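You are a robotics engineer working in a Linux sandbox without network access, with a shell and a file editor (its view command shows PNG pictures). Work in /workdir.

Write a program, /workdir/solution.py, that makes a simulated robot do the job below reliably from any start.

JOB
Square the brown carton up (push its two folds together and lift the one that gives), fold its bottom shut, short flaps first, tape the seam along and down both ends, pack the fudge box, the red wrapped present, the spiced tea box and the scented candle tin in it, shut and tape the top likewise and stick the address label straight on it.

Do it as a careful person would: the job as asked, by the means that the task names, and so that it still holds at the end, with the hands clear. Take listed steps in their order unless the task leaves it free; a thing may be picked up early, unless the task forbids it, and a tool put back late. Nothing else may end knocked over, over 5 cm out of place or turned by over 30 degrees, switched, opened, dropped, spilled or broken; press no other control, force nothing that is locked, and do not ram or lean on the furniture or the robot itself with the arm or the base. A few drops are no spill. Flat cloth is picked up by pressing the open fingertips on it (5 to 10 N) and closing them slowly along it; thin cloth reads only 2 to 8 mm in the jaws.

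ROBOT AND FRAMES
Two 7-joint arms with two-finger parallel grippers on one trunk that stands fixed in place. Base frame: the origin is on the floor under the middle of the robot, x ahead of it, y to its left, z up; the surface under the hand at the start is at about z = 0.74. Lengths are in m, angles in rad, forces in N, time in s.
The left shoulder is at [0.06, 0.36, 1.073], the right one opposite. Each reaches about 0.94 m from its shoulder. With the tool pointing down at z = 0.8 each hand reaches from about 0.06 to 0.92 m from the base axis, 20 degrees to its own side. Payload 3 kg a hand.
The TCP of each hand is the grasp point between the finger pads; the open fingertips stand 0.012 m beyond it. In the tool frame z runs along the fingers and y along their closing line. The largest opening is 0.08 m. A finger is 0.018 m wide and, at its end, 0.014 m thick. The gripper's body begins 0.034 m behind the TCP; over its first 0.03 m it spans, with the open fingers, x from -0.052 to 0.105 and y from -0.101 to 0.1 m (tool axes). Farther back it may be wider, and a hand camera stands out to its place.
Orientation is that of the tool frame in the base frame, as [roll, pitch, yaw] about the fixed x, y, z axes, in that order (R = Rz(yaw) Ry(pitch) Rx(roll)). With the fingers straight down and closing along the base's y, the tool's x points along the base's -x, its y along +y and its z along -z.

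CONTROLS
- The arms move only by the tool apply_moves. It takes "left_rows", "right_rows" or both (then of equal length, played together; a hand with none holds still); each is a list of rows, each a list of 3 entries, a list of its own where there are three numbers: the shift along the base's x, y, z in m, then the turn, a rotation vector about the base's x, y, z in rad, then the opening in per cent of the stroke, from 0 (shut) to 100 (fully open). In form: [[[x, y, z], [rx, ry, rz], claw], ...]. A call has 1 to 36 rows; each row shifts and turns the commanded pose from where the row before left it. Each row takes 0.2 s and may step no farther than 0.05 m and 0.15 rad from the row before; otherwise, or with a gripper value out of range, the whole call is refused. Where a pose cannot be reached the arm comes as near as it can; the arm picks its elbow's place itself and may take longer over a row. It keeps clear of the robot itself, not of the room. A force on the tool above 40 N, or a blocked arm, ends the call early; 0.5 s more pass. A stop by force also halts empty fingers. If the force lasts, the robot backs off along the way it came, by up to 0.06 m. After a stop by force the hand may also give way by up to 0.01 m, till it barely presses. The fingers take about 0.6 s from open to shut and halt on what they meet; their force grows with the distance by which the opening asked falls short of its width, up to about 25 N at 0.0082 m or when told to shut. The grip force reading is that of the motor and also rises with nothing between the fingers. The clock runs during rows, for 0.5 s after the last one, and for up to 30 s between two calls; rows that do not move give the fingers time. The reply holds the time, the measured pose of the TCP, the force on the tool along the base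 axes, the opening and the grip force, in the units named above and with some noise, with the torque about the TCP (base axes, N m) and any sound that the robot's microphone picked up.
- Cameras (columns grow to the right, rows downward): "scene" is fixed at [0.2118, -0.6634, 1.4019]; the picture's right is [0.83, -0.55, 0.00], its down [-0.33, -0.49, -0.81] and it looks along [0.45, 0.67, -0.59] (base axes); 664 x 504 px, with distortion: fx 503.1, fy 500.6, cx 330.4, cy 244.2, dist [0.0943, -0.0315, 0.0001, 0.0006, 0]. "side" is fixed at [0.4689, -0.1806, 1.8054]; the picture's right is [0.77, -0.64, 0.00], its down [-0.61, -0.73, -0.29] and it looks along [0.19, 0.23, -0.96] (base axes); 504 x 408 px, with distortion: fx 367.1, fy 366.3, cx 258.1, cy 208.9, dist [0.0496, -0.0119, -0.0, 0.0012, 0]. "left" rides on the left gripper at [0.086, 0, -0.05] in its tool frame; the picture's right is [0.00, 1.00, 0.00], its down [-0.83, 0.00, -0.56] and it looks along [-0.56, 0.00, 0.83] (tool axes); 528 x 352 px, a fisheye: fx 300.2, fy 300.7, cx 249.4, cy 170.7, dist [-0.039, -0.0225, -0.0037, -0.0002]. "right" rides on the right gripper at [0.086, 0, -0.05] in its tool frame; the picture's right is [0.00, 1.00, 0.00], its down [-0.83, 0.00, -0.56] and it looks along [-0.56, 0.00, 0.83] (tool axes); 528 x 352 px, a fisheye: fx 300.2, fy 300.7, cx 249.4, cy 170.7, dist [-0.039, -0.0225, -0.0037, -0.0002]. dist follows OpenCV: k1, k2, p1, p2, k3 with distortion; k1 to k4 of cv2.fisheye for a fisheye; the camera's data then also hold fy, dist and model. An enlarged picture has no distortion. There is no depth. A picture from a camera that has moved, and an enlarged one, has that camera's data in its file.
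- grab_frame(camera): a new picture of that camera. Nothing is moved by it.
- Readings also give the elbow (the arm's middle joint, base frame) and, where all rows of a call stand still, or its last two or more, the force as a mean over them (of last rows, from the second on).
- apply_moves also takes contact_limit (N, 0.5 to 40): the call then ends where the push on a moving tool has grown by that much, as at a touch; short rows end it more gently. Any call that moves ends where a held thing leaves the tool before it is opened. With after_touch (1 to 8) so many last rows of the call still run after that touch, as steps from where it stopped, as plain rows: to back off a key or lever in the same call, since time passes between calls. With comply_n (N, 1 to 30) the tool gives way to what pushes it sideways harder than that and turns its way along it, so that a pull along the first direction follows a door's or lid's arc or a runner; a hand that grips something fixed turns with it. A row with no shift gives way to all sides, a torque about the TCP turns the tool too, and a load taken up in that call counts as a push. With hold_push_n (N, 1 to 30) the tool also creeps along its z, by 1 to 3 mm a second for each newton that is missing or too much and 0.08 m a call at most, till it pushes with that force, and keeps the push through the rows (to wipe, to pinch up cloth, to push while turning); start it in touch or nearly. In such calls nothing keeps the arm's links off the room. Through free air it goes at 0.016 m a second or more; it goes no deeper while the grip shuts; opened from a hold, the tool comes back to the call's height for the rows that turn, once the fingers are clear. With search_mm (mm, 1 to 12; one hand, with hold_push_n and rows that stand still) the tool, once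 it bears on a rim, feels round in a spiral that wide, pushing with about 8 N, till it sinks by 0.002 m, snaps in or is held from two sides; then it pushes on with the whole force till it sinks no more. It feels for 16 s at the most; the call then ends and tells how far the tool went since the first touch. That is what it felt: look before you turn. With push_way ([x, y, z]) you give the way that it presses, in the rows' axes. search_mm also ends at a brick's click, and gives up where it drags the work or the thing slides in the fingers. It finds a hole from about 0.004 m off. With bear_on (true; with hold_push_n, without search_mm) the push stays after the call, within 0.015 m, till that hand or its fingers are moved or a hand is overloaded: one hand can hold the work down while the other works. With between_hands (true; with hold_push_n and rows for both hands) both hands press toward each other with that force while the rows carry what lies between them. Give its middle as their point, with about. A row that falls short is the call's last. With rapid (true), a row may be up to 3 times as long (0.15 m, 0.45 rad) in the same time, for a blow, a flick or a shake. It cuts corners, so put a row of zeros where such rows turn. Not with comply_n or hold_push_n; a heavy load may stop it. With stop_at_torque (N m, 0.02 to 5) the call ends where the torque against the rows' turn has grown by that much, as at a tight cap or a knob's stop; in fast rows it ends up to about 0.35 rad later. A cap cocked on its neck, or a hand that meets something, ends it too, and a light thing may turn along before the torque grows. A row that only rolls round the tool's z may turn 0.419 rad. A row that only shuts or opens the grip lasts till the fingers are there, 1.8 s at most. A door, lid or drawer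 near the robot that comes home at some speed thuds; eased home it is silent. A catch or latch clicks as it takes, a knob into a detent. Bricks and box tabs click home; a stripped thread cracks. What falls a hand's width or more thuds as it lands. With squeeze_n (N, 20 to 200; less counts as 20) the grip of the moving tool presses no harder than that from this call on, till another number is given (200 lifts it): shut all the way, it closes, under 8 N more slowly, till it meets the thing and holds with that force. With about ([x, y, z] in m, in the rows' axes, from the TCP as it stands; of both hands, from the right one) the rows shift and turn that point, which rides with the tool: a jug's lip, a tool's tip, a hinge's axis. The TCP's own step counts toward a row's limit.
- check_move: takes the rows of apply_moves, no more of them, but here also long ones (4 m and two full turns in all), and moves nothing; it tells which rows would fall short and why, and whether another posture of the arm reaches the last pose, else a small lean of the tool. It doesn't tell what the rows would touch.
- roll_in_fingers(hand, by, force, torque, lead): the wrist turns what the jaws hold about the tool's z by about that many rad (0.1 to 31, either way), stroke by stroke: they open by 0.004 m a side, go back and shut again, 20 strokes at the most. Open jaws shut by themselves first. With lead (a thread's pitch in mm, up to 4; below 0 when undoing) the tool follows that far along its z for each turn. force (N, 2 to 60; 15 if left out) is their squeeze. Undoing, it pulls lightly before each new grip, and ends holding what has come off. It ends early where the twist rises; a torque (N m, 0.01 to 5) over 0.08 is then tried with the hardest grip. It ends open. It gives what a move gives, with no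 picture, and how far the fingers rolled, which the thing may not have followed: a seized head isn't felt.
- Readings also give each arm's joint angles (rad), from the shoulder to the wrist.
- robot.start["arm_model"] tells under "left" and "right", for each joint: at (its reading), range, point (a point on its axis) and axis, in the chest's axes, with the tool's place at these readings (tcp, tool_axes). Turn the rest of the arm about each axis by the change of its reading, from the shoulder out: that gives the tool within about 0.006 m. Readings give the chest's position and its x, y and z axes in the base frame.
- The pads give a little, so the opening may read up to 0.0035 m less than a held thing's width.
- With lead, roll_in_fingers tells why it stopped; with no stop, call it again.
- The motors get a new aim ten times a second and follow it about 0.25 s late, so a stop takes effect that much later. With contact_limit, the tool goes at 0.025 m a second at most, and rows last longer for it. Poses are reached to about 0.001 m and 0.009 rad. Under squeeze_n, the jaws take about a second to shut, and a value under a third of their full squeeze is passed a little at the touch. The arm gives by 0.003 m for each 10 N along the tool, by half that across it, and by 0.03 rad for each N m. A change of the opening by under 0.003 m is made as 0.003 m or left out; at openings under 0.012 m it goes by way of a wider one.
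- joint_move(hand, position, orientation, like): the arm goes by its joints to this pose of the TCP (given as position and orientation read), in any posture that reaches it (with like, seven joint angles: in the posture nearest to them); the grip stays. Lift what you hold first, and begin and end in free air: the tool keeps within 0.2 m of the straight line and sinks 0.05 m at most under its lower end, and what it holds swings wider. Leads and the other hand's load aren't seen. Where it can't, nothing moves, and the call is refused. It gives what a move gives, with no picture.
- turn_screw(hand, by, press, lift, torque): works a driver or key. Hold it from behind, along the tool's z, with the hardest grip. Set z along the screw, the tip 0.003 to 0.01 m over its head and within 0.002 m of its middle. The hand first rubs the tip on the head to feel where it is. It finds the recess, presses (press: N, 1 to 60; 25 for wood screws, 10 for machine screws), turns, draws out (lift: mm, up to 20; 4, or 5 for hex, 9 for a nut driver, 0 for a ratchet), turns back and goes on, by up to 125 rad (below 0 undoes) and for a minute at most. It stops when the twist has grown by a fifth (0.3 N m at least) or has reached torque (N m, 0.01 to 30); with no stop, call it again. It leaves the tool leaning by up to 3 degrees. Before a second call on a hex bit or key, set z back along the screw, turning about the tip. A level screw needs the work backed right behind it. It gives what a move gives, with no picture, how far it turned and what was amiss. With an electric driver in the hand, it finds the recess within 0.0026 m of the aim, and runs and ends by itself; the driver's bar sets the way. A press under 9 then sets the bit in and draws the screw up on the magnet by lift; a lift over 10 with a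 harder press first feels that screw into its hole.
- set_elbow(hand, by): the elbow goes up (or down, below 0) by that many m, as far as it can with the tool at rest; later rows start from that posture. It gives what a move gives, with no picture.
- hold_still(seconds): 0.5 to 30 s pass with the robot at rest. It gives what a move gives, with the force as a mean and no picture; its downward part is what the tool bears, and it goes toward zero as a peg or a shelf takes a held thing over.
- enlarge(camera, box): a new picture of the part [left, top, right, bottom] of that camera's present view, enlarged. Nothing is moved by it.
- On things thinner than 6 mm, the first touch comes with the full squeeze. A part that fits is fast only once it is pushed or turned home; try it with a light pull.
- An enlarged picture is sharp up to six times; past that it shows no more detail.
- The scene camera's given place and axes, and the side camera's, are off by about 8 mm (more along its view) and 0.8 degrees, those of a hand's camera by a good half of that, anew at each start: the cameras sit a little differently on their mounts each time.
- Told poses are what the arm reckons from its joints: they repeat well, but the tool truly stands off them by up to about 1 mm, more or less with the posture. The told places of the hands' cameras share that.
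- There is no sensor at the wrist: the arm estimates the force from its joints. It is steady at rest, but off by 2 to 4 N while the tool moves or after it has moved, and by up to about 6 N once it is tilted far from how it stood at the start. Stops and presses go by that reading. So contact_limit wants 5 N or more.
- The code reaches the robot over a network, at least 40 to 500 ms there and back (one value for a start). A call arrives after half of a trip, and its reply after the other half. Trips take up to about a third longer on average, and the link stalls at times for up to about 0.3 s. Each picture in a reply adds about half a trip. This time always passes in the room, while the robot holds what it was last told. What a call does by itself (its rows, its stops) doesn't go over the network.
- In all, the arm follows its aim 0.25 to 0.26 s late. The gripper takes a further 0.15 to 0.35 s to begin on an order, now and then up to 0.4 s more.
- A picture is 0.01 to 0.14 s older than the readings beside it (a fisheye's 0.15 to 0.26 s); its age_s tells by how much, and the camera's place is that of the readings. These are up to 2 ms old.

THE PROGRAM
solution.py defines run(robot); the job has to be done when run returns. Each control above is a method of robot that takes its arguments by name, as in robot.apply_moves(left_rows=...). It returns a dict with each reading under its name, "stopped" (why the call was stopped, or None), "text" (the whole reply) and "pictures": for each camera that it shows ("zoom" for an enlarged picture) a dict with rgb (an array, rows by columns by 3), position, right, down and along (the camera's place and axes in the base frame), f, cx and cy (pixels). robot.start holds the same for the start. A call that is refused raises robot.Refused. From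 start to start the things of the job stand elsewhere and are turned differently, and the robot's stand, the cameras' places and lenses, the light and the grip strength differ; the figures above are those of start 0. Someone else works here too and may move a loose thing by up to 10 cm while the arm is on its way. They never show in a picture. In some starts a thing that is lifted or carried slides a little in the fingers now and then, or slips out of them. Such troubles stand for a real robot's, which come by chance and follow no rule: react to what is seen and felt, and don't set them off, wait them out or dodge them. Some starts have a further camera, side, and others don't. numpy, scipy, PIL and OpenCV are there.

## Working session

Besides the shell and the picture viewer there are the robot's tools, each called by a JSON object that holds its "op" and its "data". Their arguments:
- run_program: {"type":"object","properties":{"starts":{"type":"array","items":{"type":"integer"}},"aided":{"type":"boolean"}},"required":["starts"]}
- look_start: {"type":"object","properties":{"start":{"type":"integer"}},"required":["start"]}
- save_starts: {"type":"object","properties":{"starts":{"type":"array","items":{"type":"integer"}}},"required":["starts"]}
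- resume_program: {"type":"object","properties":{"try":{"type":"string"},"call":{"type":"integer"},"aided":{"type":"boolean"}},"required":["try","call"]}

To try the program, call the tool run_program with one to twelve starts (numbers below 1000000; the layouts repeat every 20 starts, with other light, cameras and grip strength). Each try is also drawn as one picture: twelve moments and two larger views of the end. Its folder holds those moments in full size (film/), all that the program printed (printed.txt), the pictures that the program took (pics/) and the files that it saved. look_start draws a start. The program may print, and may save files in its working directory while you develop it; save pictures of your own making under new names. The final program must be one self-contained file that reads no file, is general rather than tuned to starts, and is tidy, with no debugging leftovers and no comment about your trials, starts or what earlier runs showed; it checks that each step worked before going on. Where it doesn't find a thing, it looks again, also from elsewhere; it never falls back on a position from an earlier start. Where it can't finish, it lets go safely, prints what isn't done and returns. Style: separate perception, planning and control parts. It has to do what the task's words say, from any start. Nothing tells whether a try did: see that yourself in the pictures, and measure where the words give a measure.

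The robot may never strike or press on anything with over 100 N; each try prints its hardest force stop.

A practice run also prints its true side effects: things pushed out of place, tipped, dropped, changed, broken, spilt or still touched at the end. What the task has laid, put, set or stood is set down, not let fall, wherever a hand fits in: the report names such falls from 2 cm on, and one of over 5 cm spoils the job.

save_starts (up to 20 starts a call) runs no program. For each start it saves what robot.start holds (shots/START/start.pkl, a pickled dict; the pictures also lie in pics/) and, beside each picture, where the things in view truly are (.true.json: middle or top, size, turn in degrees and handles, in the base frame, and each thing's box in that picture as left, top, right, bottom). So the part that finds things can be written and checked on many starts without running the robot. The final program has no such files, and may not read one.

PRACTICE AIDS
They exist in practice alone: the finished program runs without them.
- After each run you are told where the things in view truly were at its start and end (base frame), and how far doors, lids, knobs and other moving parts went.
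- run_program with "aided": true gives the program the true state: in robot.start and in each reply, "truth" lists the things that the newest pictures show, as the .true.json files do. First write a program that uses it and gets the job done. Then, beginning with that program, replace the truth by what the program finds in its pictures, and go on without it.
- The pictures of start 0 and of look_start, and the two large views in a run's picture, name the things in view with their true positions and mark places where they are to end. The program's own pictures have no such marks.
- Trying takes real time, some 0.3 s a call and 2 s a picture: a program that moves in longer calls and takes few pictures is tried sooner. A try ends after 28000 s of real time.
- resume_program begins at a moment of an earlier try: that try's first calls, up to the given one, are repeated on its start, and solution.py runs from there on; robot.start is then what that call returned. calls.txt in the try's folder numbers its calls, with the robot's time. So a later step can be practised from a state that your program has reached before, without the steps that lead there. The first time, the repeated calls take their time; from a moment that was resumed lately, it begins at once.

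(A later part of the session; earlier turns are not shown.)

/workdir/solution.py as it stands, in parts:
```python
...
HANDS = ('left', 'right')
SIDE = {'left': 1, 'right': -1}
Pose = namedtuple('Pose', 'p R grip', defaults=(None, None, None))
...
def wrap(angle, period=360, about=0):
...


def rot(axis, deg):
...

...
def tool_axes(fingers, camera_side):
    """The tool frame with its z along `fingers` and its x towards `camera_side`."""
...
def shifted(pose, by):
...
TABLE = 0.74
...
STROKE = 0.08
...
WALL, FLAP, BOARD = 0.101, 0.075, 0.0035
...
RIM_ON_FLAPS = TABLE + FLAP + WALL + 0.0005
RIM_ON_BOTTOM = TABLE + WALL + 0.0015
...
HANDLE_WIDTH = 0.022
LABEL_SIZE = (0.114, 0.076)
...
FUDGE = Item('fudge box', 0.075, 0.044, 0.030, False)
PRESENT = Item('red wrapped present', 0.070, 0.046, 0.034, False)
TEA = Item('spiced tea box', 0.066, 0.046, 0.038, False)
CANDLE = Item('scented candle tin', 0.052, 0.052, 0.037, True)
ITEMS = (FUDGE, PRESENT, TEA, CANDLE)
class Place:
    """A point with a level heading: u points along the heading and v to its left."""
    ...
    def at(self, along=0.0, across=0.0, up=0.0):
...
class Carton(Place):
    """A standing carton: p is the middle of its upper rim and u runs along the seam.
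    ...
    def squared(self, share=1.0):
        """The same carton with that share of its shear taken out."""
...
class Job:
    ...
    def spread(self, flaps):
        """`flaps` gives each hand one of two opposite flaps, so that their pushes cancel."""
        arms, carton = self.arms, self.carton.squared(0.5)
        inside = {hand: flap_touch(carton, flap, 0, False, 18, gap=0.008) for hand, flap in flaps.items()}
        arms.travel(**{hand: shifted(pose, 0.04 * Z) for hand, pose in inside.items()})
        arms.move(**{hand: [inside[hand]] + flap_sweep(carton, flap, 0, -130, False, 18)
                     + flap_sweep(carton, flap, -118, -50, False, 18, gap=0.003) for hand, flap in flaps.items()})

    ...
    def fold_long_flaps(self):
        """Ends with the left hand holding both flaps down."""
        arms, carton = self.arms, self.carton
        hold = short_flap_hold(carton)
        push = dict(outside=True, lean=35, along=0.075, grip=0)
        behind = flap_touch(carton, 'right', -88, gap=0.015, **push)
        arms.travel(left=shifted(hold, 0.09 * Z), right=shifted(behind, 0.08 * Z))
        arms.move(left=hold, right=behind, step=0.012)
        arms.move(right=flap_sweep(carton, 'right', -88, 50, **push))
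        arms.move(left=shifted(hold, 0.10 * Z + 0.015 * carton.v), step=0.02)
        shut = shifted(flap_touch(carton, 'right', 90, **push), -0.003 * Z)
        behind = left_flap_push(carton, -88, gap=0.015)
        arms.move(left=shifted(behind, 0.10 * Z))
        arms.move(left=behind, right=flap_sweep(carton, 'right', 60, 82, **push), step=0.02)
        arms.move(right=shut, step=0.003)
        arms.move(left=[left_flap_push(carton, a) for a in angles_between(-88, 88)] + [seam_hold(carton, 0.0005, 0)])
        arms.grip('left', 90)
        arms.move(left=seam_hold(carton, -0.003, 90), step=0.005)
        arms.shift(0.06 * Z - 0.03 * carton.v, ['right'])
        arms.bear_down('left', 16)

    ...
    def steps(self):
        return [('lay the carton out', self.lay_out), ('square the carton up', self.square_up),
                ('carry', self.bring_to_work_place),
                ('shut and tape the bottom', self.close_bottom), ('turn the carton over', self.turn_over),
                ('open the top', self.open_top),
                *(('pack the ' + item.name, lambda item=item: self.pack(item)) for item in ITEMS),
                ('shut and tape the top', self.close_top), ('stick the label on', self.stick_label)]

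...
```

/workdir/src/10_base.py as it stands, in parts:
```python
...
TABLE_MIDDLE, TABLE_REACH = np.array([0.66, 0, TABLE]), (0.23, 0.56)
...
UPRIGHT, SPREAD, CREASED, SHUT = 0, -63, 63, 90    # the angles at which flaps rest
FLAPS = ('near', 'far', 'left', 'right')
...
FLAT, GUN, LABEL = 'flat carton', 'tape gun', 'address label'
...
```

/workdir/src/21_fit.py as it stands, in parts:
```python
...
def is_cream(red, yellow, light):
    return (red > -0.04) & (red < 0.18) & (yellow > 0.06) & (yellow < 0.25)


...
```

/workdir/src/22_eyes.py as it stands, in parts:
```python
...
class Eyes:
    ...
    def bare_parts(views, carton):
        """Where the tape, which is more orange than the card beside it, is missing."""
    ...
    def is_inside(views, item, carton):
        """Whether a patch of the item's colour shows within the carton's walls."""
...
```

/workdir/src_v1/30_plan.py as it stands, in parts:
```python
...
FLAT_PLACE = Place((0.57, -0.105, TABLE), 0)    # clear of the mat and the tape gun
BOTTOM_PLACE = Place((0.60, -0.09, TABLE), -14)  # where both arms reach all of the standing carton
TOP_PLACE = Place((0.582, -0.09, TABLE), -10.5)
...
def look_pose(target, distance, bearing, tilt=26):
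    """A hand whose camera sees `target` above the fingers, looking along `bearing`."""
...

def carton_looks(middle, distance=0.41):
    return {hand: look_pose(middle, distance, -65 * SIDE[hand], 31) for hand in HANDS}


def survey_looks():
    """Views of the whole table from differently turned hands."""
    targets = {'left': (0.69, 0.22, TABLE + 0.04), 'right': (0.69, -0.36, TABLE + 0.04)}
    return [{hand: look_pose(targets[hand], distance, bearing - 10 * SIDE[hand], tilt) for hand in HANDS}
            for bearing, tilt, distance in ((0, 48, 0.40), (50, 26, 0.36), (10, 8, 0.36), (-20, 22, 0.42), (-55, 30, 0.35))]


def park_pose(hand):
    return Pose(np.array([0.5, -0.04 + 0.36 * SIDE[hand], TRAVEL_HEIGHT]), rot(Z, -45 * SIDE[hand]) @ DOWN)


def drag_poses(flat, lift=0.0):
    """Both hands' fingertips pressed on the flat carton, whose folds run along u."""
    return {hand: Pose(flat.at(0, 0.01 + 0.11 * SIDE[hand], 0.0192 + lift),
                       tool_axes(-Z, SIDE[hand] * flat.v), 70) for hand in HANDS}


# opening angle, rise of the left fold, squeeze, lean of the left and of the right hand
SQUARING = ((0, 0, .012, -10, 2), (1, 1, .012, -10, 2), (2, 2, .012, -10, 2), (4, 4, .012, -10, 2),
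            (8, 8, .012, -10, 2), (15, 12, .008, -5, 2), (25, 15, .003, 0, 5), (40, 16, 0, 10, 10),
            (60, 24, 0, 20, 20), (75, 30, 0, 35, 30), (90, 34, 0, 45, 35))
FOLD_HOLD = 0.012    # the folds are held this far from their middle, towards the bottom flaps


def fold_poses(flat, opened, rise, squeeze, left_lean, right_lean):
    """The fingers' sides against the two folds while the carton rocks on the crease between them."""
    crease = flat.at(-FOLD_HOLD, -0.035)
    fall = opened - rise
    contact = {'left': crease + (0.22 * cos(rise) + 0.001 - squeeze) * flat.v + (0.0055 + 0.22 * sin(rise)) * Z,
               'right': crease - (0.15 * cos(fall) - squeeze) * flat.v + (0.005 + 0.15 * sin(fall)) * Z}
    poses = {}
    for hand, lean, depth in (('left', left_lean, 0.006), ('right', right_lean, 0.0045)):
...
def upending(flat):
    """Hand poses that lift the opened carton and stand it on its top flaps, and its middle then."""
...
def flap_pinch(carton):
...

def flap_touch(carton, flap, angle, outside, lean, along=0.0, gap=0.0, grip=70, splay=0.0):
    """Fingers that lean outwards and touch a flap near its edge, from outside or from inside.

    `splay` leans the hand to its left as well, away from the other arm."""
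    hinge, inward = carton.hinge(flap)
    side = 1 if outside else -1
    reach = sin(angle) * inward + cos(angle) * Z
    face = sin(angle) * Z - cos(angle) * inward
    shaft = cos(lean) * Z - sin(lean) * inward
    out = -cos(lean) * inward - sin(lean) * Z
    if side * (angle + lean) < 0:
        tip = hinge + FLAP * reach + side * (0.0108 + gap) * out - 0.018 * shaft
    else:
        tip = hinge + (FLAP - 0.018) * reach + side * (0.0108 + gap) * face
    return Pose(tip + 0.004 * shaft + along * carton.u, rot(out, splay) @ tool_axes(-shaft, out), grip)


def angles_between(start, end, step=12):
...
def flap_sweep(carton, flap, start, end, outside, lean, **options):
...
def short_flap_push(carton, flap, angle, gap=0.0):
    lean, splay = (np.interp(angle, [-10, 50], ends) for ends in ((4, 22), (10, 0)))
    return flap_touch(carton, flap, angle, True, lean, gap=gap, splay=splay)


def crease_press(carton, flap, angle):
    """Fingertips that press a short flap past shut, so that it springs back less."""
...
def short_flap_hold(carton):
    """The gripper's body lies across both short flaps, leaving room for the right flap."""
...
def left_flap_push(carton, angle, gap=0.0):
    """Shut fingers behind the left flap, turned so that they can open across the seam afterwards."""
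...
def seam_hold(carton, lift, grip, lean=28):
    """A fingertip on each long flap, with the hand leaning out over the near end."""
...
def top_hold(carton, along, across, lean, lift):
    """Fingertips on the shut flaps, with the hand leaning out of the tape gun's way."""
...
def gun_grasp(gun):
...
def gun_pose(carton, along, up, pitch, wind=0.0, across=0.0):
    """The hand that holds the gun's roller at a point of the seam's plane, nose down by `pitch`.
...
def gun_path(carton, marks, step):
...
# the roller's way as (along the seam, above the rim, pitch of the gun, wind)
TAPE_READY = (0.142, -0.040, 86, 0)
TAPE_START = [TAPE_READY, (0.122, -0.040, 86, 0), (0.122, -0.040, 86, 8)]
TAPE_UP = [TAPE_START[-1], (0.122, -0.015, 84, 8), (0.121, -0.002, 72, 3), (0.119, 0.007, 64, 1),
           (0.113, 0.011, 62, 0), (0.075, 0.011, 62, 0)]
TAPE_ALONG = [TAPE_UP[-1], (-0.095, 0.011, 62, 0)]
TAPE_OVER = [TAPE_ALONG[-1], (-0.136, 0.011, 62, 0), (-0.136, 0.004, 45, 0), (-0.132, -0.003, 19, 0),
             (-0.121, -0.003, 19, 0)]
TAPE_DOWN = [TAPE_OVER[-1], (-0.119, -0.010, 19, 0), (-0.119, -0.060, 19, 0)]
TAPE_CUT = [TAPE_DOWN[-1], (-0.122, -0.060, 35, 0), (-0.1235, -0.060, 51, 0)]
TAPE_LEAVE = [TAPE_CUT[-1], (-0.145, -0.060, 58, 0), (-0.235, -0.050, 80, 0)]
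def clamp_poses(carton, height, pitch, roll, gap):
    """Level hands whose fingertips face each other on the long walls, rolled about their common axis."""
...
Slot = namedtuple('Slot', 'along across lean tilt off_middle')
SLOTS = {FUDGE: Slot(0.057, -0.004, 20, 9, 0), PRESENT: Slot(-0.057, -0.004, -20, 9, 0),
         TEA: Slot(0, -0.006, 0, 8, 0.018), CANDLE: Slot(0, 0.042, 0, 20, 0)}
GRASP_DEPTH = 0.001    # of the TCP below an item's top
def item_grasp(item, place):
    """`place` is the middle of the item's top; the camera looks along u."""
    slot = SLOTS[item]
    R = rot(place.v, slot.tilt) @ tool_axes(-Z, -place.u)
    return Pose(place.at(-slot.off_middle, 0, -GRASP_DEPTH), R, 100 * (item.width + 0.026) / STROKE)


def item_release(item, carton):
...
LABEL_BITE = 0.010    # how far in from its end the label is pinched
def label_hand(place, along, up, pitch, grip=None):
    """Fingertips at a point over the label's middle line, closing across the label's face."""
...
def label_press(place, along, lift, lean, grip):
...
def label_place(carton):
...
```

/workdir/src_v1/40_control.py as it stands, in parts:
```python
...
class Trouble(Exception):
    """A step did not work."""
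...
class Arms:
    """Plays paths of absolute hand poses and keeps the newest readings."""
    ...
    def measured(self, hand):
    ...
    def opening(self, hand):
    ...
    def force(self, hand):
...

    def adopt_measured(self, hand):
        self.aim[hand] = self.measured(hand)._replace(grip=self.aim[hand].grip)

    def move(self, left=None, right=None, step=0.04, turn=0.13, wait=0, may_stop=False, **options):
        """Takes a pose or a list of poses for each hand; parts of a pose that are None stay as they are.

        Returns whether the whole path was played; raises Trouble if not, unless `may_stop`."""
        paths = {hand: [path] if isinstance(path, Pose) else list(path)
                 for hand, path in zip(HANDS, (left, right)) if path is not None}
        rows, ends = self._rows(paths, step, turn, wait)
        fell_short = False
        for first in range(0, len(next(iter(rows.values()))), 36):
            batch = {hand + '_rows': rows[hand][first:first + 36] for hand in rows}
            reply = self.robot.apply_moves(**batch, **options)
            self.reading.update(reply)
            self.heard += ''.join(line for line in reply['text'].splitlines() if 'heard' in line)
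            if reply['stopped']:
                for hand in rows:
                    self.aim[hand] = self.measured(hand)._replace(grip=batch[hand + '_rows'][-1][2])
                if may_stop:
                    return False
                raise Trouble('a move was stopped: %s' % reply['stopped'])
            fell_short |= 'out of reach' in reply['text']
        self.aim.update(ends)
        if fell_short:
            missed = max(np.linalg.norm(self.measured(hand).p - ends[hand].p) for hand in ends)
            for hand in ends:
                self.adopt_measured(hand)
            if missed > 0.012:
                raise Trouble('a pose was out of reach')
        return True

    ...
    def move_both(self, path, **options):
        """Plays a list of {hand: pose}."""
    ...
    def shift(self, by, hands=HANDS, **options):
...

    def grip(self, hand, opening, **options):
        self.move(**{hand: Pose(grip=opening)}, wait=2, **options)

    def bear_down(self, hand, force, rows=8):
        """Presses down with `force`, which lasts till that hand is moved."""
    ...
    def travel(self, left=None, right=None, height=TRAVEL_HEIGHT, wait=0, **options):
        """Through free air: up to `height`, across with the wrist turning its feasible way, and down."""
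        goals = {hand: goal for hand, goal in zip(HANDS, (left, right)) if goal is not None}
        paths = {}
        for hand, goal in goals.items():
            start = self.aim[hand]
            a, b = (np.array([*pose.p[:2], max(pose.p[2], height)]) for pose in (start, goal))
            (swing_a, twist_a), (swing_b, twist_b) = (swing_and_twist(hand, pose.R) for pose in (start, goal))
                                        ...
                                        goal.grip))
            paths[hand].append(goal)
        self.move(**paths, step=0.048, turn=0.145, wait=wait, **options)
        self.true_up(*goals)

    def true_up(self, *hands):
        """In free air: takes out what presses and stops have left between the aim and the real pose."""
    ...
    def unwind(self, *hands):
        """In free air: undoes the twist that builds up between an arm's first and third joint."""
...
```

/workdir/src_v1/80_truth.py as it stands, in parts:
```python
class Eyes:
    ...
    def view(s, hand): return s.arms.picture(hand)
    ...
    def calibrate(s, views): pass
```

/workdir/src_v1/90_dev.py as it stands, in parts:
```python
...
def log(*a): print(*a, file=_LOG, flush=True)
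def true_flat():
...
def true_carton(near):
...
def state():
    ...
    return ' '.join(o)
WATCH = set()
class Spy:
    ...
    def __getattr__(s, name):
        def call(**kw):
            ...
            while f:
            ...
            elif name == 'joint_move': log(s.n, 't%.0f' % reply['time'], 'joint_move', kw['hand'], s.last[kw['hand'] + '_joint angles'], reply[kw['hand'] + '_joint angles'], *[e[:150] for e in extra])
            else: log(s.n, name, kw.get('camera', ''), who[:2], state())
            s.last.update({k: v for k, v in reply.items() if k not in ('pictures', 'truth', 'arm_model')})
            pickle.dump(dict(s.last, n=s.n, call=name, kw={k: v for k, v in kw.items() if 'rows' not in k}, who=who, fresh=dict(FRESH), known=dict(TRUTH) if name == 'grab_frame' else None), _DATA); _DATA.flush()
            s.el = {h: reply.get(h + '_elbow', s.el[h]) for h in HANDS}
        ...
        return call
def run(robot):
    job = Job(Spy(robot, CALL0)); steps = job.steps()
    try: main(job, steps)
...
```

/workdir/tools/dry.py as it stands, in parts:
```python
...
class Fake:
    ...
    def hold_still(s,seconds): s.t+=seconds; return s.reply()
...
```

```bash
cd /workdir; sed -i 's/(red > -0.04) & (red < 0.18) & (yellow > 0.06) & (yellow < 0.25)/(red > -0.04) \& (red < 0.17) \& (yellow > 0.06) \& (yellow < 0.24) \& (light > -0.7)/' src/21_fit.py
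python3 - <<'E'
s=open('src/30_plan.py').read()
s=s.replace("BOTTOM_PLACE = Place((0.60, -0.09, TABLE), -14)","BOTTOM_PLACE = Place((0.60, -0.09, TABLE), -14.5)")
a=s.index('def carton_looks'); b=s.index('def park_pose')
s=s[:a]+'''def carton_looks(middle, distance=0.41):
    """Ways for both hands to look at the carton, the best first."""
    return [{hand: look_pose(middle, distance + farther, -bearing * SIDE[hand], tilt) for hand in HANDS}
            for farther, bearing, tilt in ((0, 65, 31), (0.04, 40, 38))]


def thing_looks(thing, place):
    """Ways to look at a thing on the table, the best first."""
    if thing == FLAT:
        return carton_looks(place.p, 0.48)
    hand, distance, tilt = {GUN: ('right', 0.34, 20), LABEL: ('left', 0.24, 26)}.get(thing, ('left', 0.33, 26))
    return [{hand: look_pose(place.p, distance + farther, -bearing * SIDE[hand], tilt)}
            for farther, bearing in ((0, 0), (0.04, 45), (0.06, -30))]


def table_looks():
    """Views of the whole table from differently turned hands."""
    targets = {hand: TABLE_MIDDLE + [0.03, -0.07 + 0.29 * SIDE[hand], 0.04] for hand in HANDS}
    sides = [{hand: look_pose(targets[hand], distance, bearing - 10 * SIDE[hand], tilt) for hand in HANDS}
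             for bearing, tilt, distance in ((0, 48, 0.40), (50, 26, 0.36), (10, 8, 0.36), (-20, 22, 0.42), (-55, 30, 0.35))]
    return sides + carton_looks(TABLE_MIDDLE - 0.1 * Y, 0.48)[:1]


def tape_looks(carton):
    """Each hand looks at one end wall."""
    return {'left': look_pose(carton.at(-0.11, 0, -0.03), 0.27, -50, 55),
            'right': look_pose(carton.at(0.11, 0, -0.03), 0.27, 115, 50)}


def held_looks(carton):
    """Ways for the right hand to look at the carton while the left one holds it shut."""
    return [look_pose(carton.at(0.02, 0, -0.04), 0.38, bearing, tilt) for bearing, tilt in ((112, 42), (85, 48))]


'''+s[b:]
s=s.replace('''def flap_touch(carton, flap, angle, outside, lean, along=0.0, gap=0.0, grip=70, splay=0.0):''','''def flap_touch(carton, flap, angle, outside, lean, along=0.0, gap=0.0, grip=70, splay=0.0, overlap=0.018):''')
s=s.replace("side * (0.0108 + gap) * out - 0.018 * shaft","side * (0.0108 + gap) * out - overlap * shaft").replace("hinge + (FLAP - 0.018) * reach + side * (0.0108 + gap) * face","hinge + (FLAP - overlap) * reach + side * (0.0108 + gap) * face")
s=s.replace('''    lean, splay = (np.interp(angle, [-10, 50], ends) for ends in ((4, 22), (10, 0)))
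    return flap_touch(carton, flap, angle, True, lean, gap=gap, splay=splay)''','''    lean, splay = np.interp(angle, [-10, 50], [4, 22]), np.interp(angle, [-50, -10], [10, 0])
    overlap = np.interp(angle, [-50, -10, 10, 60], [0.018, 0.009, 0.009, 0.018])
    return flap_touch(carton, flap, angle, True, lean, gap=gap, splay=splay, overlap=overlap)''')
a=s.index('TAPE_READY = ('); b=s.index('TAPE_ALONG = ')
s=s[:a]+'''TAPE_READY = (0.142, -0.040, 86, 0)
TAPE_START = [TAPE_READY, (0.122, -0.040, 86, 0), (0.122, -0.040, 86, 8)]
TAPE_UP = [TAPE_START[-1], (0.122, -0.015, 84, 8), (0.121, -0.002, 72, 3), (0.119, 0.007, 64, 1),
           (0.113, 0.011, 62, 0), (0.075, 0.011, 62, 0)]
'''+s[b:]
s=s.replace('''SLOTS = {FUDGE: Slot(0.057, -0.004, 20, 9, 0), PRESENT: Slot(-0.057, -0.004, -20, 9, 0),
         TEA: Slot(0, -0.006, 0, 8, 0.018), CANDLE: Slot(0, 0.042, 0, 20, 0)}''','''SLOTS = {FUDGE.name: Slot(0.057, -0.004, 20, 9, 0), PRESENT.name: Slot(-0.057, -0.004, -20, 9, 0),
         TEA.name: Slot(0, -0.006, 0, 8, 0.018), CANDLE.name: Slot(0, 0.042, 0, 20, 0)}''').replace("SLOTS[item]","SLOTS[item.name]")
s=s.replace("    R = rot(place.v, slot.tilt) @ tool_axes(-Z, -place.u)\n","    R = rot(place.v, slot.tilt) @ tool_axes(-Z, -place.u)\n")
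open('src/30_plan.py','w').write('\n'+s if not s.startswith('\n') else s)

s=open('src/40_control.py').read()
s=s.replace('''            paths[hand].append(goal)
        self.move(**paths, step=0.048, turn=0.145, wait=wait, **options)''','''            paths[hand] += [Pose(goal.p + min(above, b[2] - goal.p[2]) * Z) for above in (0.036, 0.018) if goal.p[2] < 0.88]
            paths[hand].append(goal)
        self.move(**paths, step=0.048, turn=0.145, wait=wait, **options)''')
s=s.replace('''    def adopt_measured(self, hand):''','''    def holds(self, hand, width):
        return abs(self.opening(hand) - width) < 0.006 and self.aim[hand].grip == 0

    def adopt_measured(self, hand):''')
open('src/40_control.py','w').write(s)
E
cat > src/50_job.py <<'E'

# ============================================================================= job

GENTLE, FIRM = 20, 200    # squeeze of the jaws in N
TRIES = 3


def is_off(place, goal, distance, turn):
    return np.linalg.norm((place.p - goal.p)[:2]) > distance or abs(wrap(place.yaw - goal.yaw)) > turn


class Job:
    def __init__(self, robot):
        self.arms = Arms(robot)
        self.eyes = Eyes(self.arms)
        self.places = {}        # where each thing was last seen
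        self.carton = None
        self.gun_home = None

    def repeat(self, action, check, hands=HANDS):
        """Does `action` till `check`, which names a fault or gives None, finds nothing amiss."""
        for _ in range(TRIES):
            try:
                action()
            except Trouble as trouble:
                print('Trouble: %s' % trouble)
                self.withdraw(*hands)
            fault = check()
            if not fault:
                return
            print('Fault: %s' % fault)
        raise Trouble(fault)

    def withdraw(self, *hands):
        """Raises the hands clear of the work."""
        for hand in hands:
            self.arms.adopt_measured(hand)
            rise = max(0, 1.03 - self.arms.aim[hand].p[2])
            self.arms.shift(rise * Z, [hand], step=0.02, may_stop=True)

    # --------------------------------------------------------------------- looking

    def look(self, **poses):
        self.arms.travel(**poses, wait=1)
        return [self.eyes.view(hand) for hand in poses]

    def survey(self):
        views = self.eyes.calibrate([view for poses in table_looks() for view in self.look(**poses)])
        for thing in (FLAT, GUN, LABEL, *ITEMS):
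            self.places[thing] = self.eyes.find(views[-2:] + views[6:8] + views[2:4], thing)

    def find(self, thing, hands=HANDS):
        """Looks where the thing was last seen, from several sides if need be, and then all over the table."""
        for sweep in (False, True):
            if sweep:
                views = [view for poses in table_looks()[1::2] for view in self.look(**{hand: poses[hand] for hand in hands})]
                self.places[thing] = self.eyes.find(views, thing)
            near = self.places.get(thing)
            for poses in thing_looks(thing, near) if near else ():
                place = self.eyes.find(self.look(**poses), thing, near)
                if place:
                    self.places[thing] = place
                    return place
        raise Trouble('the %s was not found' % getattr(thing, 'name', thing))

    def hover_over(self, thing, hand, hover, height):
        """Brings the hand to the thing and gives its place as seen from there, in case it was moved."""
        for _ in range(TRIES):
            place = self.find(thing, [hand])
            self.arms.travel(**{hand: hover(place)}, height=height, wait=1)
            place = self.eyes.find([self.eyes.view(hand)], thing, place, reach=0.008, swing=6)
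            if place:
                return place
        raise Trouble('the %s does not stay in place' % getattr(thing, 'name', thing))

    def find_carton(self):
        for poses in carton_looks(self.carton.p):
            views = self.look(**poses)
            self.arms.unwind(*HANDS)
            carton = self.eyes.carton(views, self.carton)
            if carton:
                self.carton = carton
                return views
        raise Trouble('the standing carton was not found')

    def find_held_carton(self):
        for pose in held_looks(self.carton):
            carton = self.eyes.carton(self.look(right=pose), self.carton, held=True)
            if carton:
                self.carton = carton
                return
        raise Trouble('the long flaps are not down')

    # ------------------------------------------------------------------ setting up

    def drag_flat(self):
        arms, flat = self.arms, self.find(FLAT)
        arms.travel(**drag_poses(flat, 0.02), height=0.9)
        arms.move(**drag_poses(flat, 0.006), step=0.008)
        arms.move(**drag_poses(flat), step=0.002, wait=1)
        way = [Place(flat.p + t * (FLAT_PLACE.p - flat.p), flat.yaw + t * (FLAT_PLACE.yaw - flat.yaw))
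               for t in np.linspace(0.2, 1, 5)]
        arms.move_both([drag_poses(place) for place in way], step=0.012, turn=0.06)
        self.places[FLAT] = FLAT_PLACE

    def flat_fault(self):
        if is_off(self.find(FLAT), FLAT_PLACE, 0.018, 4):
            return 'the flat carton is not where it can be opened'

    def open_carton(self):
        """Pushes the folds together, lifts the one that gives, stands the carton up and bends it square."""
        self.repeat(self.drag_flat, self.flat_fault)
        arms, flat = self.arms, self.places[FLAT]
        path, middle = upending(flat)
        self.carton = Carton((*middle[:2], RIM_ON_FLAPS), flat.yaw + 62, 8)
        ready = fold_poses(flat, 0, 0, -0.006, *SQUARING[0][3:])
        arms.travel(**{hand: shifted(pose, 0.02 * Z) for hand, pose in ready.items()}, height=0.9)
        arms.move(**{hand: shifted(pose, 0.004 * Z) for hand, pose in ready.items()}, step=0.008)
        arms.move(**ready, step=0.001)
        try:
            arms.move(**fold_poses(flat, *SQUARING[0]), step=0.006, turn=0.06)
            if arms.clamping(flat.v) < 10:
                raise Trouble('the fingers missed the folds')
            for stages in (SQUARING[1:3], SQUARING[3:5], SQUARING[5:]):
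                arms.move_both([fold_poses(flat, *stage) for stage in stages], step=0.006, turn=0.06)
            if arms.clamping(flat.v) > 15:
                raise Trouble('the fold did not give')
            arms.move_both(path, step=0.01, turn=0.06)
            arms.part(flat.v, -OVERBEND, step=0.005)
            arms.robot.hold_still(seconds=14)
            arms.part(flat.v, OVERBEND, step=0.008)
        finally:
            arms.part(flat.v, 0.018, step=0.008, may_stop=True)
        arms.shift(0.24 * Z)

    def opening_fault(self):
        try:
            self.find_carton()
        except Trouble as trouble:
            return str(trouble)

    def carry_carton(self):
        """Takes the carton by a flap to where it is taped."""
        arms, carton = self.arms, self.carton
        goal = Carton((*BOTTOM_PLACE.p[:2], carton.p[2]), BOTTOM_PLACE.yaw)
        take, put = flap_pinch(carton), flap_pinch(goal)._replace(grip=None)
        arms.travel(left=shifted(take, 0.04 * Z), right=park_pose('right'))
        arms.move(left=take, step=0.015)
        try:
            arms.grip('left', 0, squeeze_n=GENTLE)
            arms.move(left=[shifted(take._replace(grip=None), 0.02 * Z), shifted(put, 0.02 * Z), put], step=0.015, turn=0.08)
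        finally:
            arms.grip('left', 45)
        self.carton = goal

    def carrying_fault(self):
        self.find_carton()
        if is_off(self.carton, BOTTOM_PLACE, 0.012, 4):
            return 'the carton is not where it can be taped'

    def set_up(self):
        self.repeat(self.open_carton, self.opening_fault)
        self.repeat(self.carry_carton, self.carrying_fault)

    # ----------------------------------------------------------------------- flaps

    def spread_flaps(self, flaps):
        """`flaps` gives each hand one of two opposite flaps, so that their pushes cancel."""
        arms, carton = self.arms, self.carton.squared(0.5)
        inside = {hand: flap_touch(carton, flap, 0, False, 18, gap=0.008) for hand, flap in flaps.items()}
        arms.travel(**{hand: shifted(pose, 0.04 * Z) for hand, pose in inside.items()})
        arms.move(**{hand: [inside[hand]] + flap_sweep(carton, flap, 0, -130, False, 18)
                     + flap_sweep(carton, flap, -118, -50, False, 18, gap=0.003) for hand, flap in flaps.items()})
        self.carton.flaps.update(dict.fromkeys(flaps.values(), SPREAD))

    def flap_fault(self, flaps, angle):
        self.find_carton()
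        for flap in flaps:
            if abs(self.carton.flaps[flap] - angle) > 22:
                return 'the %s flap stands at %.0f degrees instead of %.0f' % (flap, self.carton.flaps[flap], angle)

    def spread(self, **flaps):
        self.repeat(lambda: self.spread_flaps(flaps), lambda: self.flap_fault(flaps.values(), SPREAD))

    def fold_short_flaps(self):
        arms, carton = self.arms, self.carton.squared()
        flaps = {'left': 'near', 'right': 'far'}
        start = min(carton.flaps['near'], carton.flaps['far'])
        start -= 12 * (start < -20)
        behind = {hand: short_flap_push(carton, flap, start, gap=0.012) for hand, flap in flaps.items()}
        arms.travel(**{hand: shifted(pose, 0.05 * Z) for hand, pose in behind.items()})
        arms.move(**{hand: [behind[hand]] + [short_flap_push(carton, flap, a) for a in angles_between(start, 70)]
                     + [crease_press(carton, flap, 125)] for hand, flap in flaps.items()}, step=0.015, wait=1)
        arms.move(**{hand: short_flap_push(carton, flap, 40) for hand, flap in flaps.items()}, step=0.02)
        self.carton.flaps.update(near=CREASED, far=CREASED)

    def fold_long_flaps(self):
        """Ends with the left hand holding both flaps down."""
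        arms, carton = self.arms, self.carton.squared()
        left_start, right_start = (min(carton.flaps[flap] - 25, 40) for flap in ('left', 'right'))
        push = dict(outside=True, lean=35, along=0.075, grip=0)
        behind = flap_touch(carton, 'right', right_start, gap=0.015, **push)
        if carton.flaps['right'] < 20:
            hold = short_flap_hold(carton)
            arms.travel(left=shifted(hold, 0.09 * Z), right=shifted(behind, 0.08 * Z))
            arms.move(left=hold, right=behind, step=0.012)
            arms.move(right=flap_sweep(carton, 'right', right_start, 50, **push))
            arms.move(left=shifted(hold, 0.10 * Z + 0.015 * carton.v), step=0.02)
        else:
            arms.travel(left=park_pose('left'), right=behind)
        behind = left_flap_push(carton, left_start, gap=0.015)
        arms.travel(left=shifted(behind, 0.10 * Z), height=0.9)
        arms.move(left=behind, right=flap_sweep(carton, 'right', 60, 82, **push), step=0.02)
        arms.move(right=flap_touch(carton, 'right', SHUT, **push), step=0.003)
        arms.bear_down('right', 18)
        arms.move(left=[left_flap_push(carton, a) for a in angles_between(left_start, 88)] + [seam_hold(carton, 0.0005, 0)])
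        arms.grip('left', 90)
        arms.move(left=seam_hold(carton, -0.003, 90), step=0.005)
        arms.shift(0.06 * Z - 0.03 * carton.v, ['right'])
        arms.bear_down('left', 16)
        self.carton = Carton(carton.p, carton.yaw, 0, dict.fromkeys(FLAPS, SHUT))

    # ------------------------------------------------------------------------ tape

    def take_gun(self):
        arms = self.arms
        gun = self.hover_over(GUN, 'right', lambda place: shifted(gun_grasp(place), 0.08 * Z), 0.9)
        self.gun_home = self.gun_home or gun
        arms.move(right=[shifted(gun_grasp(gun), 0.04 * Z), gun_grasp(gun)], step=0.01)
        arms.grip('right', 0, squeeze_n=FIRM)
        if not arms.holds('right', HANDLE_WIDTH):
            arms.grip('right', 60)
            raise Trouble('the tape gun was missed')
        arms.shift(0.2 * Z, ['right'], step=0.02)

    def fetch_gun(self):
        if not self.arms.holds('right', HANDLE_WIDTH):
            self.take_gun()
        self.arms.travel(right=gun_pose(self.carton, 0.17, 0.03, 86, across=-0.12), height=0.9)

    def gun_fault(self):
        if not self.arms.holds('right', HANDLE_WIDTH):
            return 'the tape gun is not in the hand'

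    def put_gun_back(self):
        arms = self.arms
        if not arms.holds('right', HANDLE_WIDTH):
            self.take_gun()
        grasp = gun_grasp(self.gun_home)._replace(grip=None)
        arms.travel(right=shifted(grasp, 0.025 * Z), height=self.carton.p[2] + 0.22)
        arms.move(right=shifted(grasp, 0.001 * Z), step=0.005)
        arms.grip('right', 60)
        self.places[GUN] = self.gun_home

    def gun_place_fault(self):
        if self.arms.holds('right', HANDLE_WIDTH) or is_off(self.find(GUN, ['right']), self.gun_home, 0.025, 12):
            return 'the tape gun is not back in its place'

    def hold_top(self, along, across, lean, force):
        arms = self.arms
        arms.move(left=[shifted(arms.aim['left'], 0.025 * Z), top_hold(self.carton, along, across, lean, 0.03)])
        arms.true_up('left')
        arms.move(left=top_hold(self.carton, along, across, lean, 0.004), step=0.012)
        arms.bear_down('left', force, rows=10)

    def draw_tape(self):
        """Up the far end, along the seam and down the near end, where the tape is cut."""
        arms, carton = self.arms, self.carton
        arms.move(right=gun_pose(carton, 0.155, -0.03, 86))
        arms.move(right=gun_pose(carton, *TAPE_READY), step=0.01)
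        arms.true_up('right')
        arms.move(right=gun_path(carton, TAPE_START, 0.003), wait=2)
        for wind in (12, 16, 20):
            if 'rip' not in arms.heard:
                arms.move(right=gun_pose(carton, *TAPE_START[-1][:3], wind), turn=0.03, wait=2)
        arms.move(right=gun_path(carton, TAPE_UP, 0.005), wait=2)
        self.hold_top(0, 0.058, 40, 16)
        arms.move(right=gun_path(carton, TAPE_ALONG, 0.008), wait=2)
        self.hold_top(0.065, 0.005, 26, 20)
        arms.move(right=gun_path(carton, TAPE_OVER, 0.004), wait=2)
        arms.move(right=gun_path(carton, TAPE_DOWN, 0.004), wait=2)
        arms.move(right=gun_path(carton, TAPE_CUT, 0.005), wait=2)
        arms.move(right=gun_path(carton, TAPE_LEAVE, 0.008))
        arms.travel(left=park_pose('left'))

    def tape_shut(self):
        self.fold_long_flaps()
        self.find_held_carton()
        self.gun_home = None
        try:
            self.repeat(self.fetch_gun, self.gun_fault, ['right'])
            self.draw_tape()
        finally:
            if self.gun_home:
                self.repeat(self.put_gun_back, self.gun_place_fault, ['right'])

    def tape_fault(self):
        views = self.look(**tape_looks(self.carton)) + self.find_carton()
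        if min(self.carton.flaps.values()) < 80:
            return 'the flaps did not stay shut'
        bare = self.eyes.bare_parts(views, self.carton)
        if bare:
            return 'there is no tape on the ' + ' and the '.join(bare)

    def shut_and_tape(self):
        self.repeat(self.fold_short_flaps, lambda: self.flap_fault(('near', 'far'), CREASED))
        self.repeat(self.tape_shut, self.tape_fault)

    def close_bottom(self):
        self.spread(left='left', right='right')
        self.shut_and_tape()

    def turn_over(self):
        arms, carton = self.arms, self.carton
        low, air, high, squeeze = 0.8265, 0.94, 0.8355, -0.004
        arms.travel(**clamp_poses(carton, low + 0.13, 12, 0, 0.04))
        arms.move(**clamp_poses(carton, low, 12, 0, 0.015))
        arms.move(**clamp_poses(carton, low, 12, 0, squeeze), step=0.005, wait=2)
        arms.move_both([clamp_poses(carton, low + 0.02, 12, 0, squeeze), clamp_poses(carton, air, 0, 0, squeeze)],
                       step=0.02, turn=0.08)
        carton = Carton((*TOP_PLACE.p[:2], RIM_ON_BOTTOM), TOP_PLACE.yaw)
        arms.move_both([clamp_poses(carton, air, 0, roll, squeeze) for roll in (0, 60, 120, 180)])
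        arms.move(**clamp_poses(carton, high + 0.02, 14, 180, squeeze), step=0.02, turn=0.08)
        arms.move(**clamp_poses(carton, high, 14, 180, squeeze), step=0.004)
        arms.move(**clamp_poses(carton, high, 14, 180, 0.015), step=0.008)
        arms.move(**clamp_poses(carton, high + 0.15, 14, 180, 0.04))
        self.carton = carton
        self.find_carton()

    # --------------------------------------------------------------------- packing

    def open_top(self):
        self.spread(left='left', right='right')
        self.spread(left='near', right='far')

    def set_down(self, item, release):
        arms = self.arms
        arms.travel(left=shifted(release, 0.13 * Z), height=max(release.p[2] + 0.13, 0.92))
        arms.move(left=shifted(release, 0.07 * Z), step=0.02)
        arms.move(left=release, step=0.005, contact_limit=9, may_stop=True)
        if not arms.holds('left', item.width) or arms.measured('left').p[2] > release.p[2] + 0.045:
            raise Trouble('the %s could not be set down' % item.name)
        arms.grip('left', 100 * (item.width + 0.008) / STROKE)
        arms.shift(0.13 * Z, ['left'], step=0.02)

    def carry_in(self, item):
        arms = self.arms
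        arms.travel(right=park_pose('right'))
        place = self.hover_over(item, 'left', lambda place: shifted(item_grasp(item, place), 0.07 * Z), 0.9)
        grasp = item_grasp(item, place)
        arms.move(left=[shifted(grasp, 0.03 * Z), grasp], step=0.012)
        arms.grip('left', 0, squeeze_n=GENTLE)
        if not arms.holds('left', item.width):
            arms.grip('left', grasp.grip)
            raise Trouble('the %s was missed' % item.name)
        try:
            arms.shift(0.04 * Z, ['left'], step=0.015)
            self.set_down(item, item_release(item, self.carton))
        finally:
            if arms.holds('left', item.width):
                self.set_down(item, grasp._replace(grip=None))

    def packing_fault(self, *items):
        views = self.find_carton()
        for item in items:
            if not self.eyes.is_inside(views, item, self.carton):
                return 'the %s is not in the carton' % item.name

    def pack(self, item):
        self.repeat(lambda: self.carry_in(item), lambda: self.packing_fault(item), ['left'])

    # ----------------------------------------------------------------------- label

    def peel_label(self):
        arms, end = self.arms, -LABEL_SIZE[0] / 2
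        label = self.hover_over(LABEL, 'left', lambda place: label_hand(place, end - 0.03, 0.02, 35, 40), 0.95)
        arms.move(left=[label_hand(label, end - 0.02, 0, 35), label_hand(label, end + LABEL_BITE, 0, 35)], step=0.01)
        arms.grip('left', 0, squeeze_n=FIRM)
        arms.move(left=[label_hand(label, end + 0.004, 0.015, 35), label_hand(label, end - 0.02, 0.05, 35)], step=0.006)

    def lay_label(self):
        """The left hand lays the label's free end down, the right one pins it and the left one smooths it."""
        arms, place = self.arms, label_place(self.carton)
        arms.travel(right=park_pose('right'))
        self.peel_label()
        arms.travel(left=label_hand(place, -0.025, 0.11, 35), height=0.96, wait=1)
        arms.move(left=[label_hand(place, *mark) for mark in
                        ((-0.021, 0.08, 35), (-0.029, 0.06, 35), (-0.042, 0.035, 40), (-0.044, 0.022, 42))], step=0.005)
        arms.travel(right=shifted(label_press(place, 0.04, 0.06, 22, 0), 0.03 * place.u), height=1.0)
        arms.move(right=[label_press(place, 0.04, 0.01, 22, 0), label_press(place, 0.04, -0.0035, 22, 0)], step=0.008)
        arms.grip('left', 12)
        arms.move(left=[label_hand(place, -0.058, 0.020, 42), label_hand(place, -0.07, 0.022, 42)], step=0.003)
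        arms.move(left=[label_hand(place, -0.10, 0.05, 42), shifted(label_hand(place, -0.10, 0.08, 42), 0.15 * place.v)])
        arms.shift(0.03 * Z, ['right'])
        arms.travel(left=park_pose('left'), right=park_pose('right'), height=0.95)
        path = []
        for along in np.linspace(0.046, -0.046, 5):
            path += [label_press(place, along, lift, 0, 45) for lift in (0.008, -0.003, -0.003, 0.008)]
        arms.travel(left=path[0], height=0.95)
        arms.move(left=path, step=0.008)

    def label_fault(self):
        views = self.find_carton()
        goal = label_place(self.carton)
        label = self.eyes.find(views, LABEL, goal, reach=0.08, swing=45, level=goal.p[2])
        if not label:
            return 'the label is not on the carton'
        if abs(label.yaw - goal.yaw) > 8:
            return 'the label is crooked'

    def stick_label(self):
        self.repeat(self.lay_label, self.label_fault)

    def steps(self):
        return [('look the table over', self.survey), ('square the carton up', self.set_up),
                ('shut and tape the bottom', self.close_bottom), ('turn the carton over', self.turn_over),
                ('open the top', self.open_top),
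                *(('pack the ' + item.name, lambda item=item: self.pack(item)) for item in ITEMS),
                ('shut and tape the top', self.shut_and_tape), ('stick the label on', self.stick_label)]
E
python3 - <<'E'
s=open('/workdir/src/40_control.py').read()
s=s.replace('''    def grip(self, hand, opening, **options):''','''    def part(self, axis, by, **options):
        """Moves each hand outwards along `axis`, which points to the left."""
        return self.move(**{hand: shifted(self.aim[hand], by * SIDE[hand] * axis) for hand in HANDS}, **options)

    def grip(self, hand, opening, **options):''')
s=s.replace('''    def holds(self''','''    def clamping(self, axis):
        return (self.force('left') - self.force('right')) @ axis / 2

    def holds(self''')
s=s.replace("        fell_short = False\n","        fell_short, self.heard = False, ''\n")
open('/workdir/src/40_control.py','w').write(s)
s=open('/workdir/src/30_plan.py').read()
s=s.replace("FOLD_HOLD = 0.012 ","OVERBEND = 0.0425   # each hand's way past square, from where the folds spring back to square\nFOLD_HOLD = 0.012 ")
open('/workdir/src/30_plan.py','w').write(s)

s=open('/workdir/src/90_dev.py').read()
s=s.replace("def run(robot):","def dev_run(robot):")
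s=s.replace('''            else: log(s.n, name, kw.get('camera', ''), who[:2], state())''','''            elif name != 'grab_frame': log(s.n, name, who[:2], state())''')
s+='''run = dev_run
_print = print
def print(*a, **k):
    if 'file' not in k: _print('PRINT', *a, file=_LOG, flush=True); a = [str(x)[:110] for x in a]
    _print(*a, **k)
_locate, _find, _carton = locate, Eyes.find, Eyes.carton
_LAST = []
def locate(*a, **k):
    s = _locate(*a, **k); _LAST.append('e%.2f c%.2f' % s[1:]); return s
def _f(self, views, thing, *a, **k):
    _LAST.clear(); p = _find(self, views, thing, *a, **k); name = getattr(thing, 'name', thing); err = ''
    key = {FLAT: 'brown carton', GUN: 'red tape gun'}.get(name, name); t = TRUTH.get(key)
    if p and t:
        T = true_flat() if thing == FLAT else Place(np.array(t['centre']) + getattr(thing, 'height', 0) / 2 * Z, t['yaw'] + 90 * (thing == LABEL))
        err = 'err %s %.1f%s' % (np.round((p.p - T.p) * 1000, 1), wrap(p.yaw - T.yaw, 180) * (thing != CANDLE), '' if key in FRESH else ' stale')
    log('SEE', name, len(views), _LAST, p and '%s %.1f' % (p.p, p.yaw), err); return p
def _c(self, views, near, **k):
    _LAST.clear(); c = _carton(self, views, near, **k); err = ''
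    if c and 'brown carton' in FRESH: T = true_carton(c); err = 'err %s %.1f %.1f' % (np.round((c.p - T.p) * 1000, 1), c.yaw - T.yaw, c.shear - T.shear)
    log('SEE carton', len(views), _LAST, c and '%s y%.1f s%.1f %s' % (c.p, c.yaw, c.shear, [round(c.flaps[f]) for f in FLAPS]), err); return c
Eyes.find, Eyes.carton = _f, _c
'''
s=s.replace("pickle.dump(dict(s.last,","pickle.dump(dict(s.last, mounts=JOB[0].eyes.mounts if JOB else None, whites=dict(JOB[0].eyes.whites) if JOB else None,").replace("WATCH = set()","WATCH = set(); JOB = []").replace("steps = job.steps()","steps = job.steps(); JOB.append(job)")
open('/workdir/src/90_dev.py','w').write(s)
E
git -C /workdir status >/dev/null 2>&1 || (git init -q . 2>/dev/null; true); mkdir -p old; mv src/80_truth.py old/
cat > tools/b.sh <<'E'
#!/bin/bash
# b.sh [extra files] : dev build with logging
cd /workdir; cat src/[1-6]*.py src/90_dev.py "$@" > solution.py; python3 -m py_compile solution.py
E
tools/b.sh; cat tools/dry.py | head -60; cat /tmp/an.py
```

```text
"""dry.py x y yaw [drift] [from to]: kinematic dry run of the job; prints calls that miss or come near the stretch limit"""
import sys, pickle, numpy as np
K={}; exec(open('/workdir/tools/ik.py').read(),K)
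G={'__name__':'sol'}
exec(''.join(open('/workdir/src/'+f).read() for f in ('10_base.py','30_plan.py','40_control.py','50_job.py')),G); globals().update({k:v for k,v in G.items() if not k.startswith('__')})
a=[float(x) for x in sys.argv[1:]]
DRIFT=a[0] if a else 2
class Fake:
    Refused=Exception
    def __init__(s):
        s.start=dict(K['S']); s.q={h:np.array(s.start[h+'_joint angles']) for h in HANDS}
        s.P={h:[np.array(s.start[h+'_position'],float),Rotation.from_euler('xyz',s.start[h+'_orientation']).as_matrix(),0.08] for h in HANDS}; s.t=0
    def reply(s):
        r={'stopped':None,'text':'heard: rip snap','time':s.t}
        for h in HANDS: r.update({h+'_position':s.P[h][0].copy(),h+'_orientation':Rotation.from_matrix(s.P[h][1]).as_euler('xyz'),h+'_opening':s.P[h][2],h+'_force':[0,0,0],h+'_joint angles':[0]*7})
        return r
    def set_elbow(s,**kw): return s.reply()
    def hold_still(s,seconds): s.t+=seconds; return s.reply()
    def apply_moves(s,**kw):
        f=sys._getframe(1); who=[]
        while f:
            if isinstance(f.f_locals.get('self'),Job): who.append('%s:%d'%(f.f_code.co_name,f.f_lineno-OFF))
            f=f.f_back
        for h in HANDS:
            worst=0; q4=9; near=9; lim=0
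            for sh,sp,g in kw.get(h+'_rows',[]):
                P=s.P[h]; P[0]=P[0]+sh; P[1]=Rotation.from_rotvec(sp).as_matrix()@P[1]; P[2]=g*0.0008
                s.q[h],e=K['ik'](h,s.q[h],P[0],P[1],6); worst=max(worst,e); q4=min(q4,s.q[h][3])
                pts=K['fk'](h,s.q[h],True)[2]; near=min(near,np.hypot(*pts[4][:2]),np.hypot(*pts[6][:2]))
                lo,hi=np.array(K['AM'][h]['range']).T; u=np.abs((s.q[h]-(lo+hi)/2)/((hi-lo)/2)); u[3]=0
                if u.max()>lim: lim=u.max(); j=u.argmax()+1
            if worst>0.003 or q4<0.85 or near<0.33 or lim>0.97: print('  %-5s %-42s err %2.0f elbow %.2f wrist-axis %.2f j%d %.2f'%(h,' '.join(who[:2]),worst*1000,q4,near,j,lim))
        s.t+=0.2*max(len(kw.get(h+'_rows',[])) for h in HANDS)+0.8
        return s.reply()
OFF=sum(len(open('/workdir/src/'+f).read().splitlines()) for f in ('10_base.py','30_plan.py','40_control.py'))
class E:
    def __init__(s,arms): pass
    def view(s,h): return None
    def calibrate(s,v): pass
    def flat_carton(s,v,near): return near
    def carton(s,v,near,state):
        return Carton(near.p,near.yaw+(DRIFT if state in('folding','held') else 0)) if near.yaw<20 else near
    def gun(s,v): return Place((0.65,-0.417,GUN_HEIGHT),8)
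    def item(s,v,item,near=None): return Place({FUDGE:(0.63,0.2,0.776),PRESENT:(0.53,0.3,0.78),TEA:(0.63,0.295,0.784),CANDLE:(0.53,0.2,0.783)}[item],0)
    def label(s,v): return Place((0.76,0.21,LABEL_HEIGHT),0)
G['Eyes']=E
r=Fake(); job=Job(r)
for name,f in job.steps():
    print(name,'t=%.0f'%r.t); f()
print('t=%.0f'%r.t)
import sys; sys.path.insert(0,'tools'); from D import *
from scipy.spatial.transform import Rotation as Ro
np.set_printoptions(precision=1,suppress=True)
N=['fudge box','red wrapped present','spiced tea box','scented candle tin','red tape gun','address label','plywood mat','label feeder']
for d in sys.argv[1:]:
    D=load(d); print('==',d); last={}; held={}
    for r in D:
        for n in N:
            t=r['fresh'].get(n)
            if not t: continue
            c=np.array(t['centre']); h='right' if 'gun' in n else 'left'
            R=Ro.from_euler('xyz',r[h+'_orientation']).as_matrix(); loc=(c-r[h+'_position'])@R*1000
            inhand=np.linalg.norm(loc)<90 and r[h+'_grip_force']>8 and 'label' not in n and 'mat' not in n
            if inhand:
                if n in held and np.linalg.norm(loc-held[n])>2.5 and 'tape:' not in r['who'][0] and 'hold_top' not in r['who'][0]: print('  slide',n,r['n'],r['who'][0],held[n],'->',loc)
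                if 'tape:' not in r['who'][0] and 'hold_top' not in r['who'][0]: held[n]=loc
            else:
                if n in last and n not in held and np.linalg.norm(c-last[n])>0.004 and not('label' in n and 'label' in r['who'][0]): print('  moved',n,r['n'],r['who'][0],last[n]*1000,'->',c*1000,t['yaw'],t['tilt'])
                held.pop(n,None)
            last[n]=c
```

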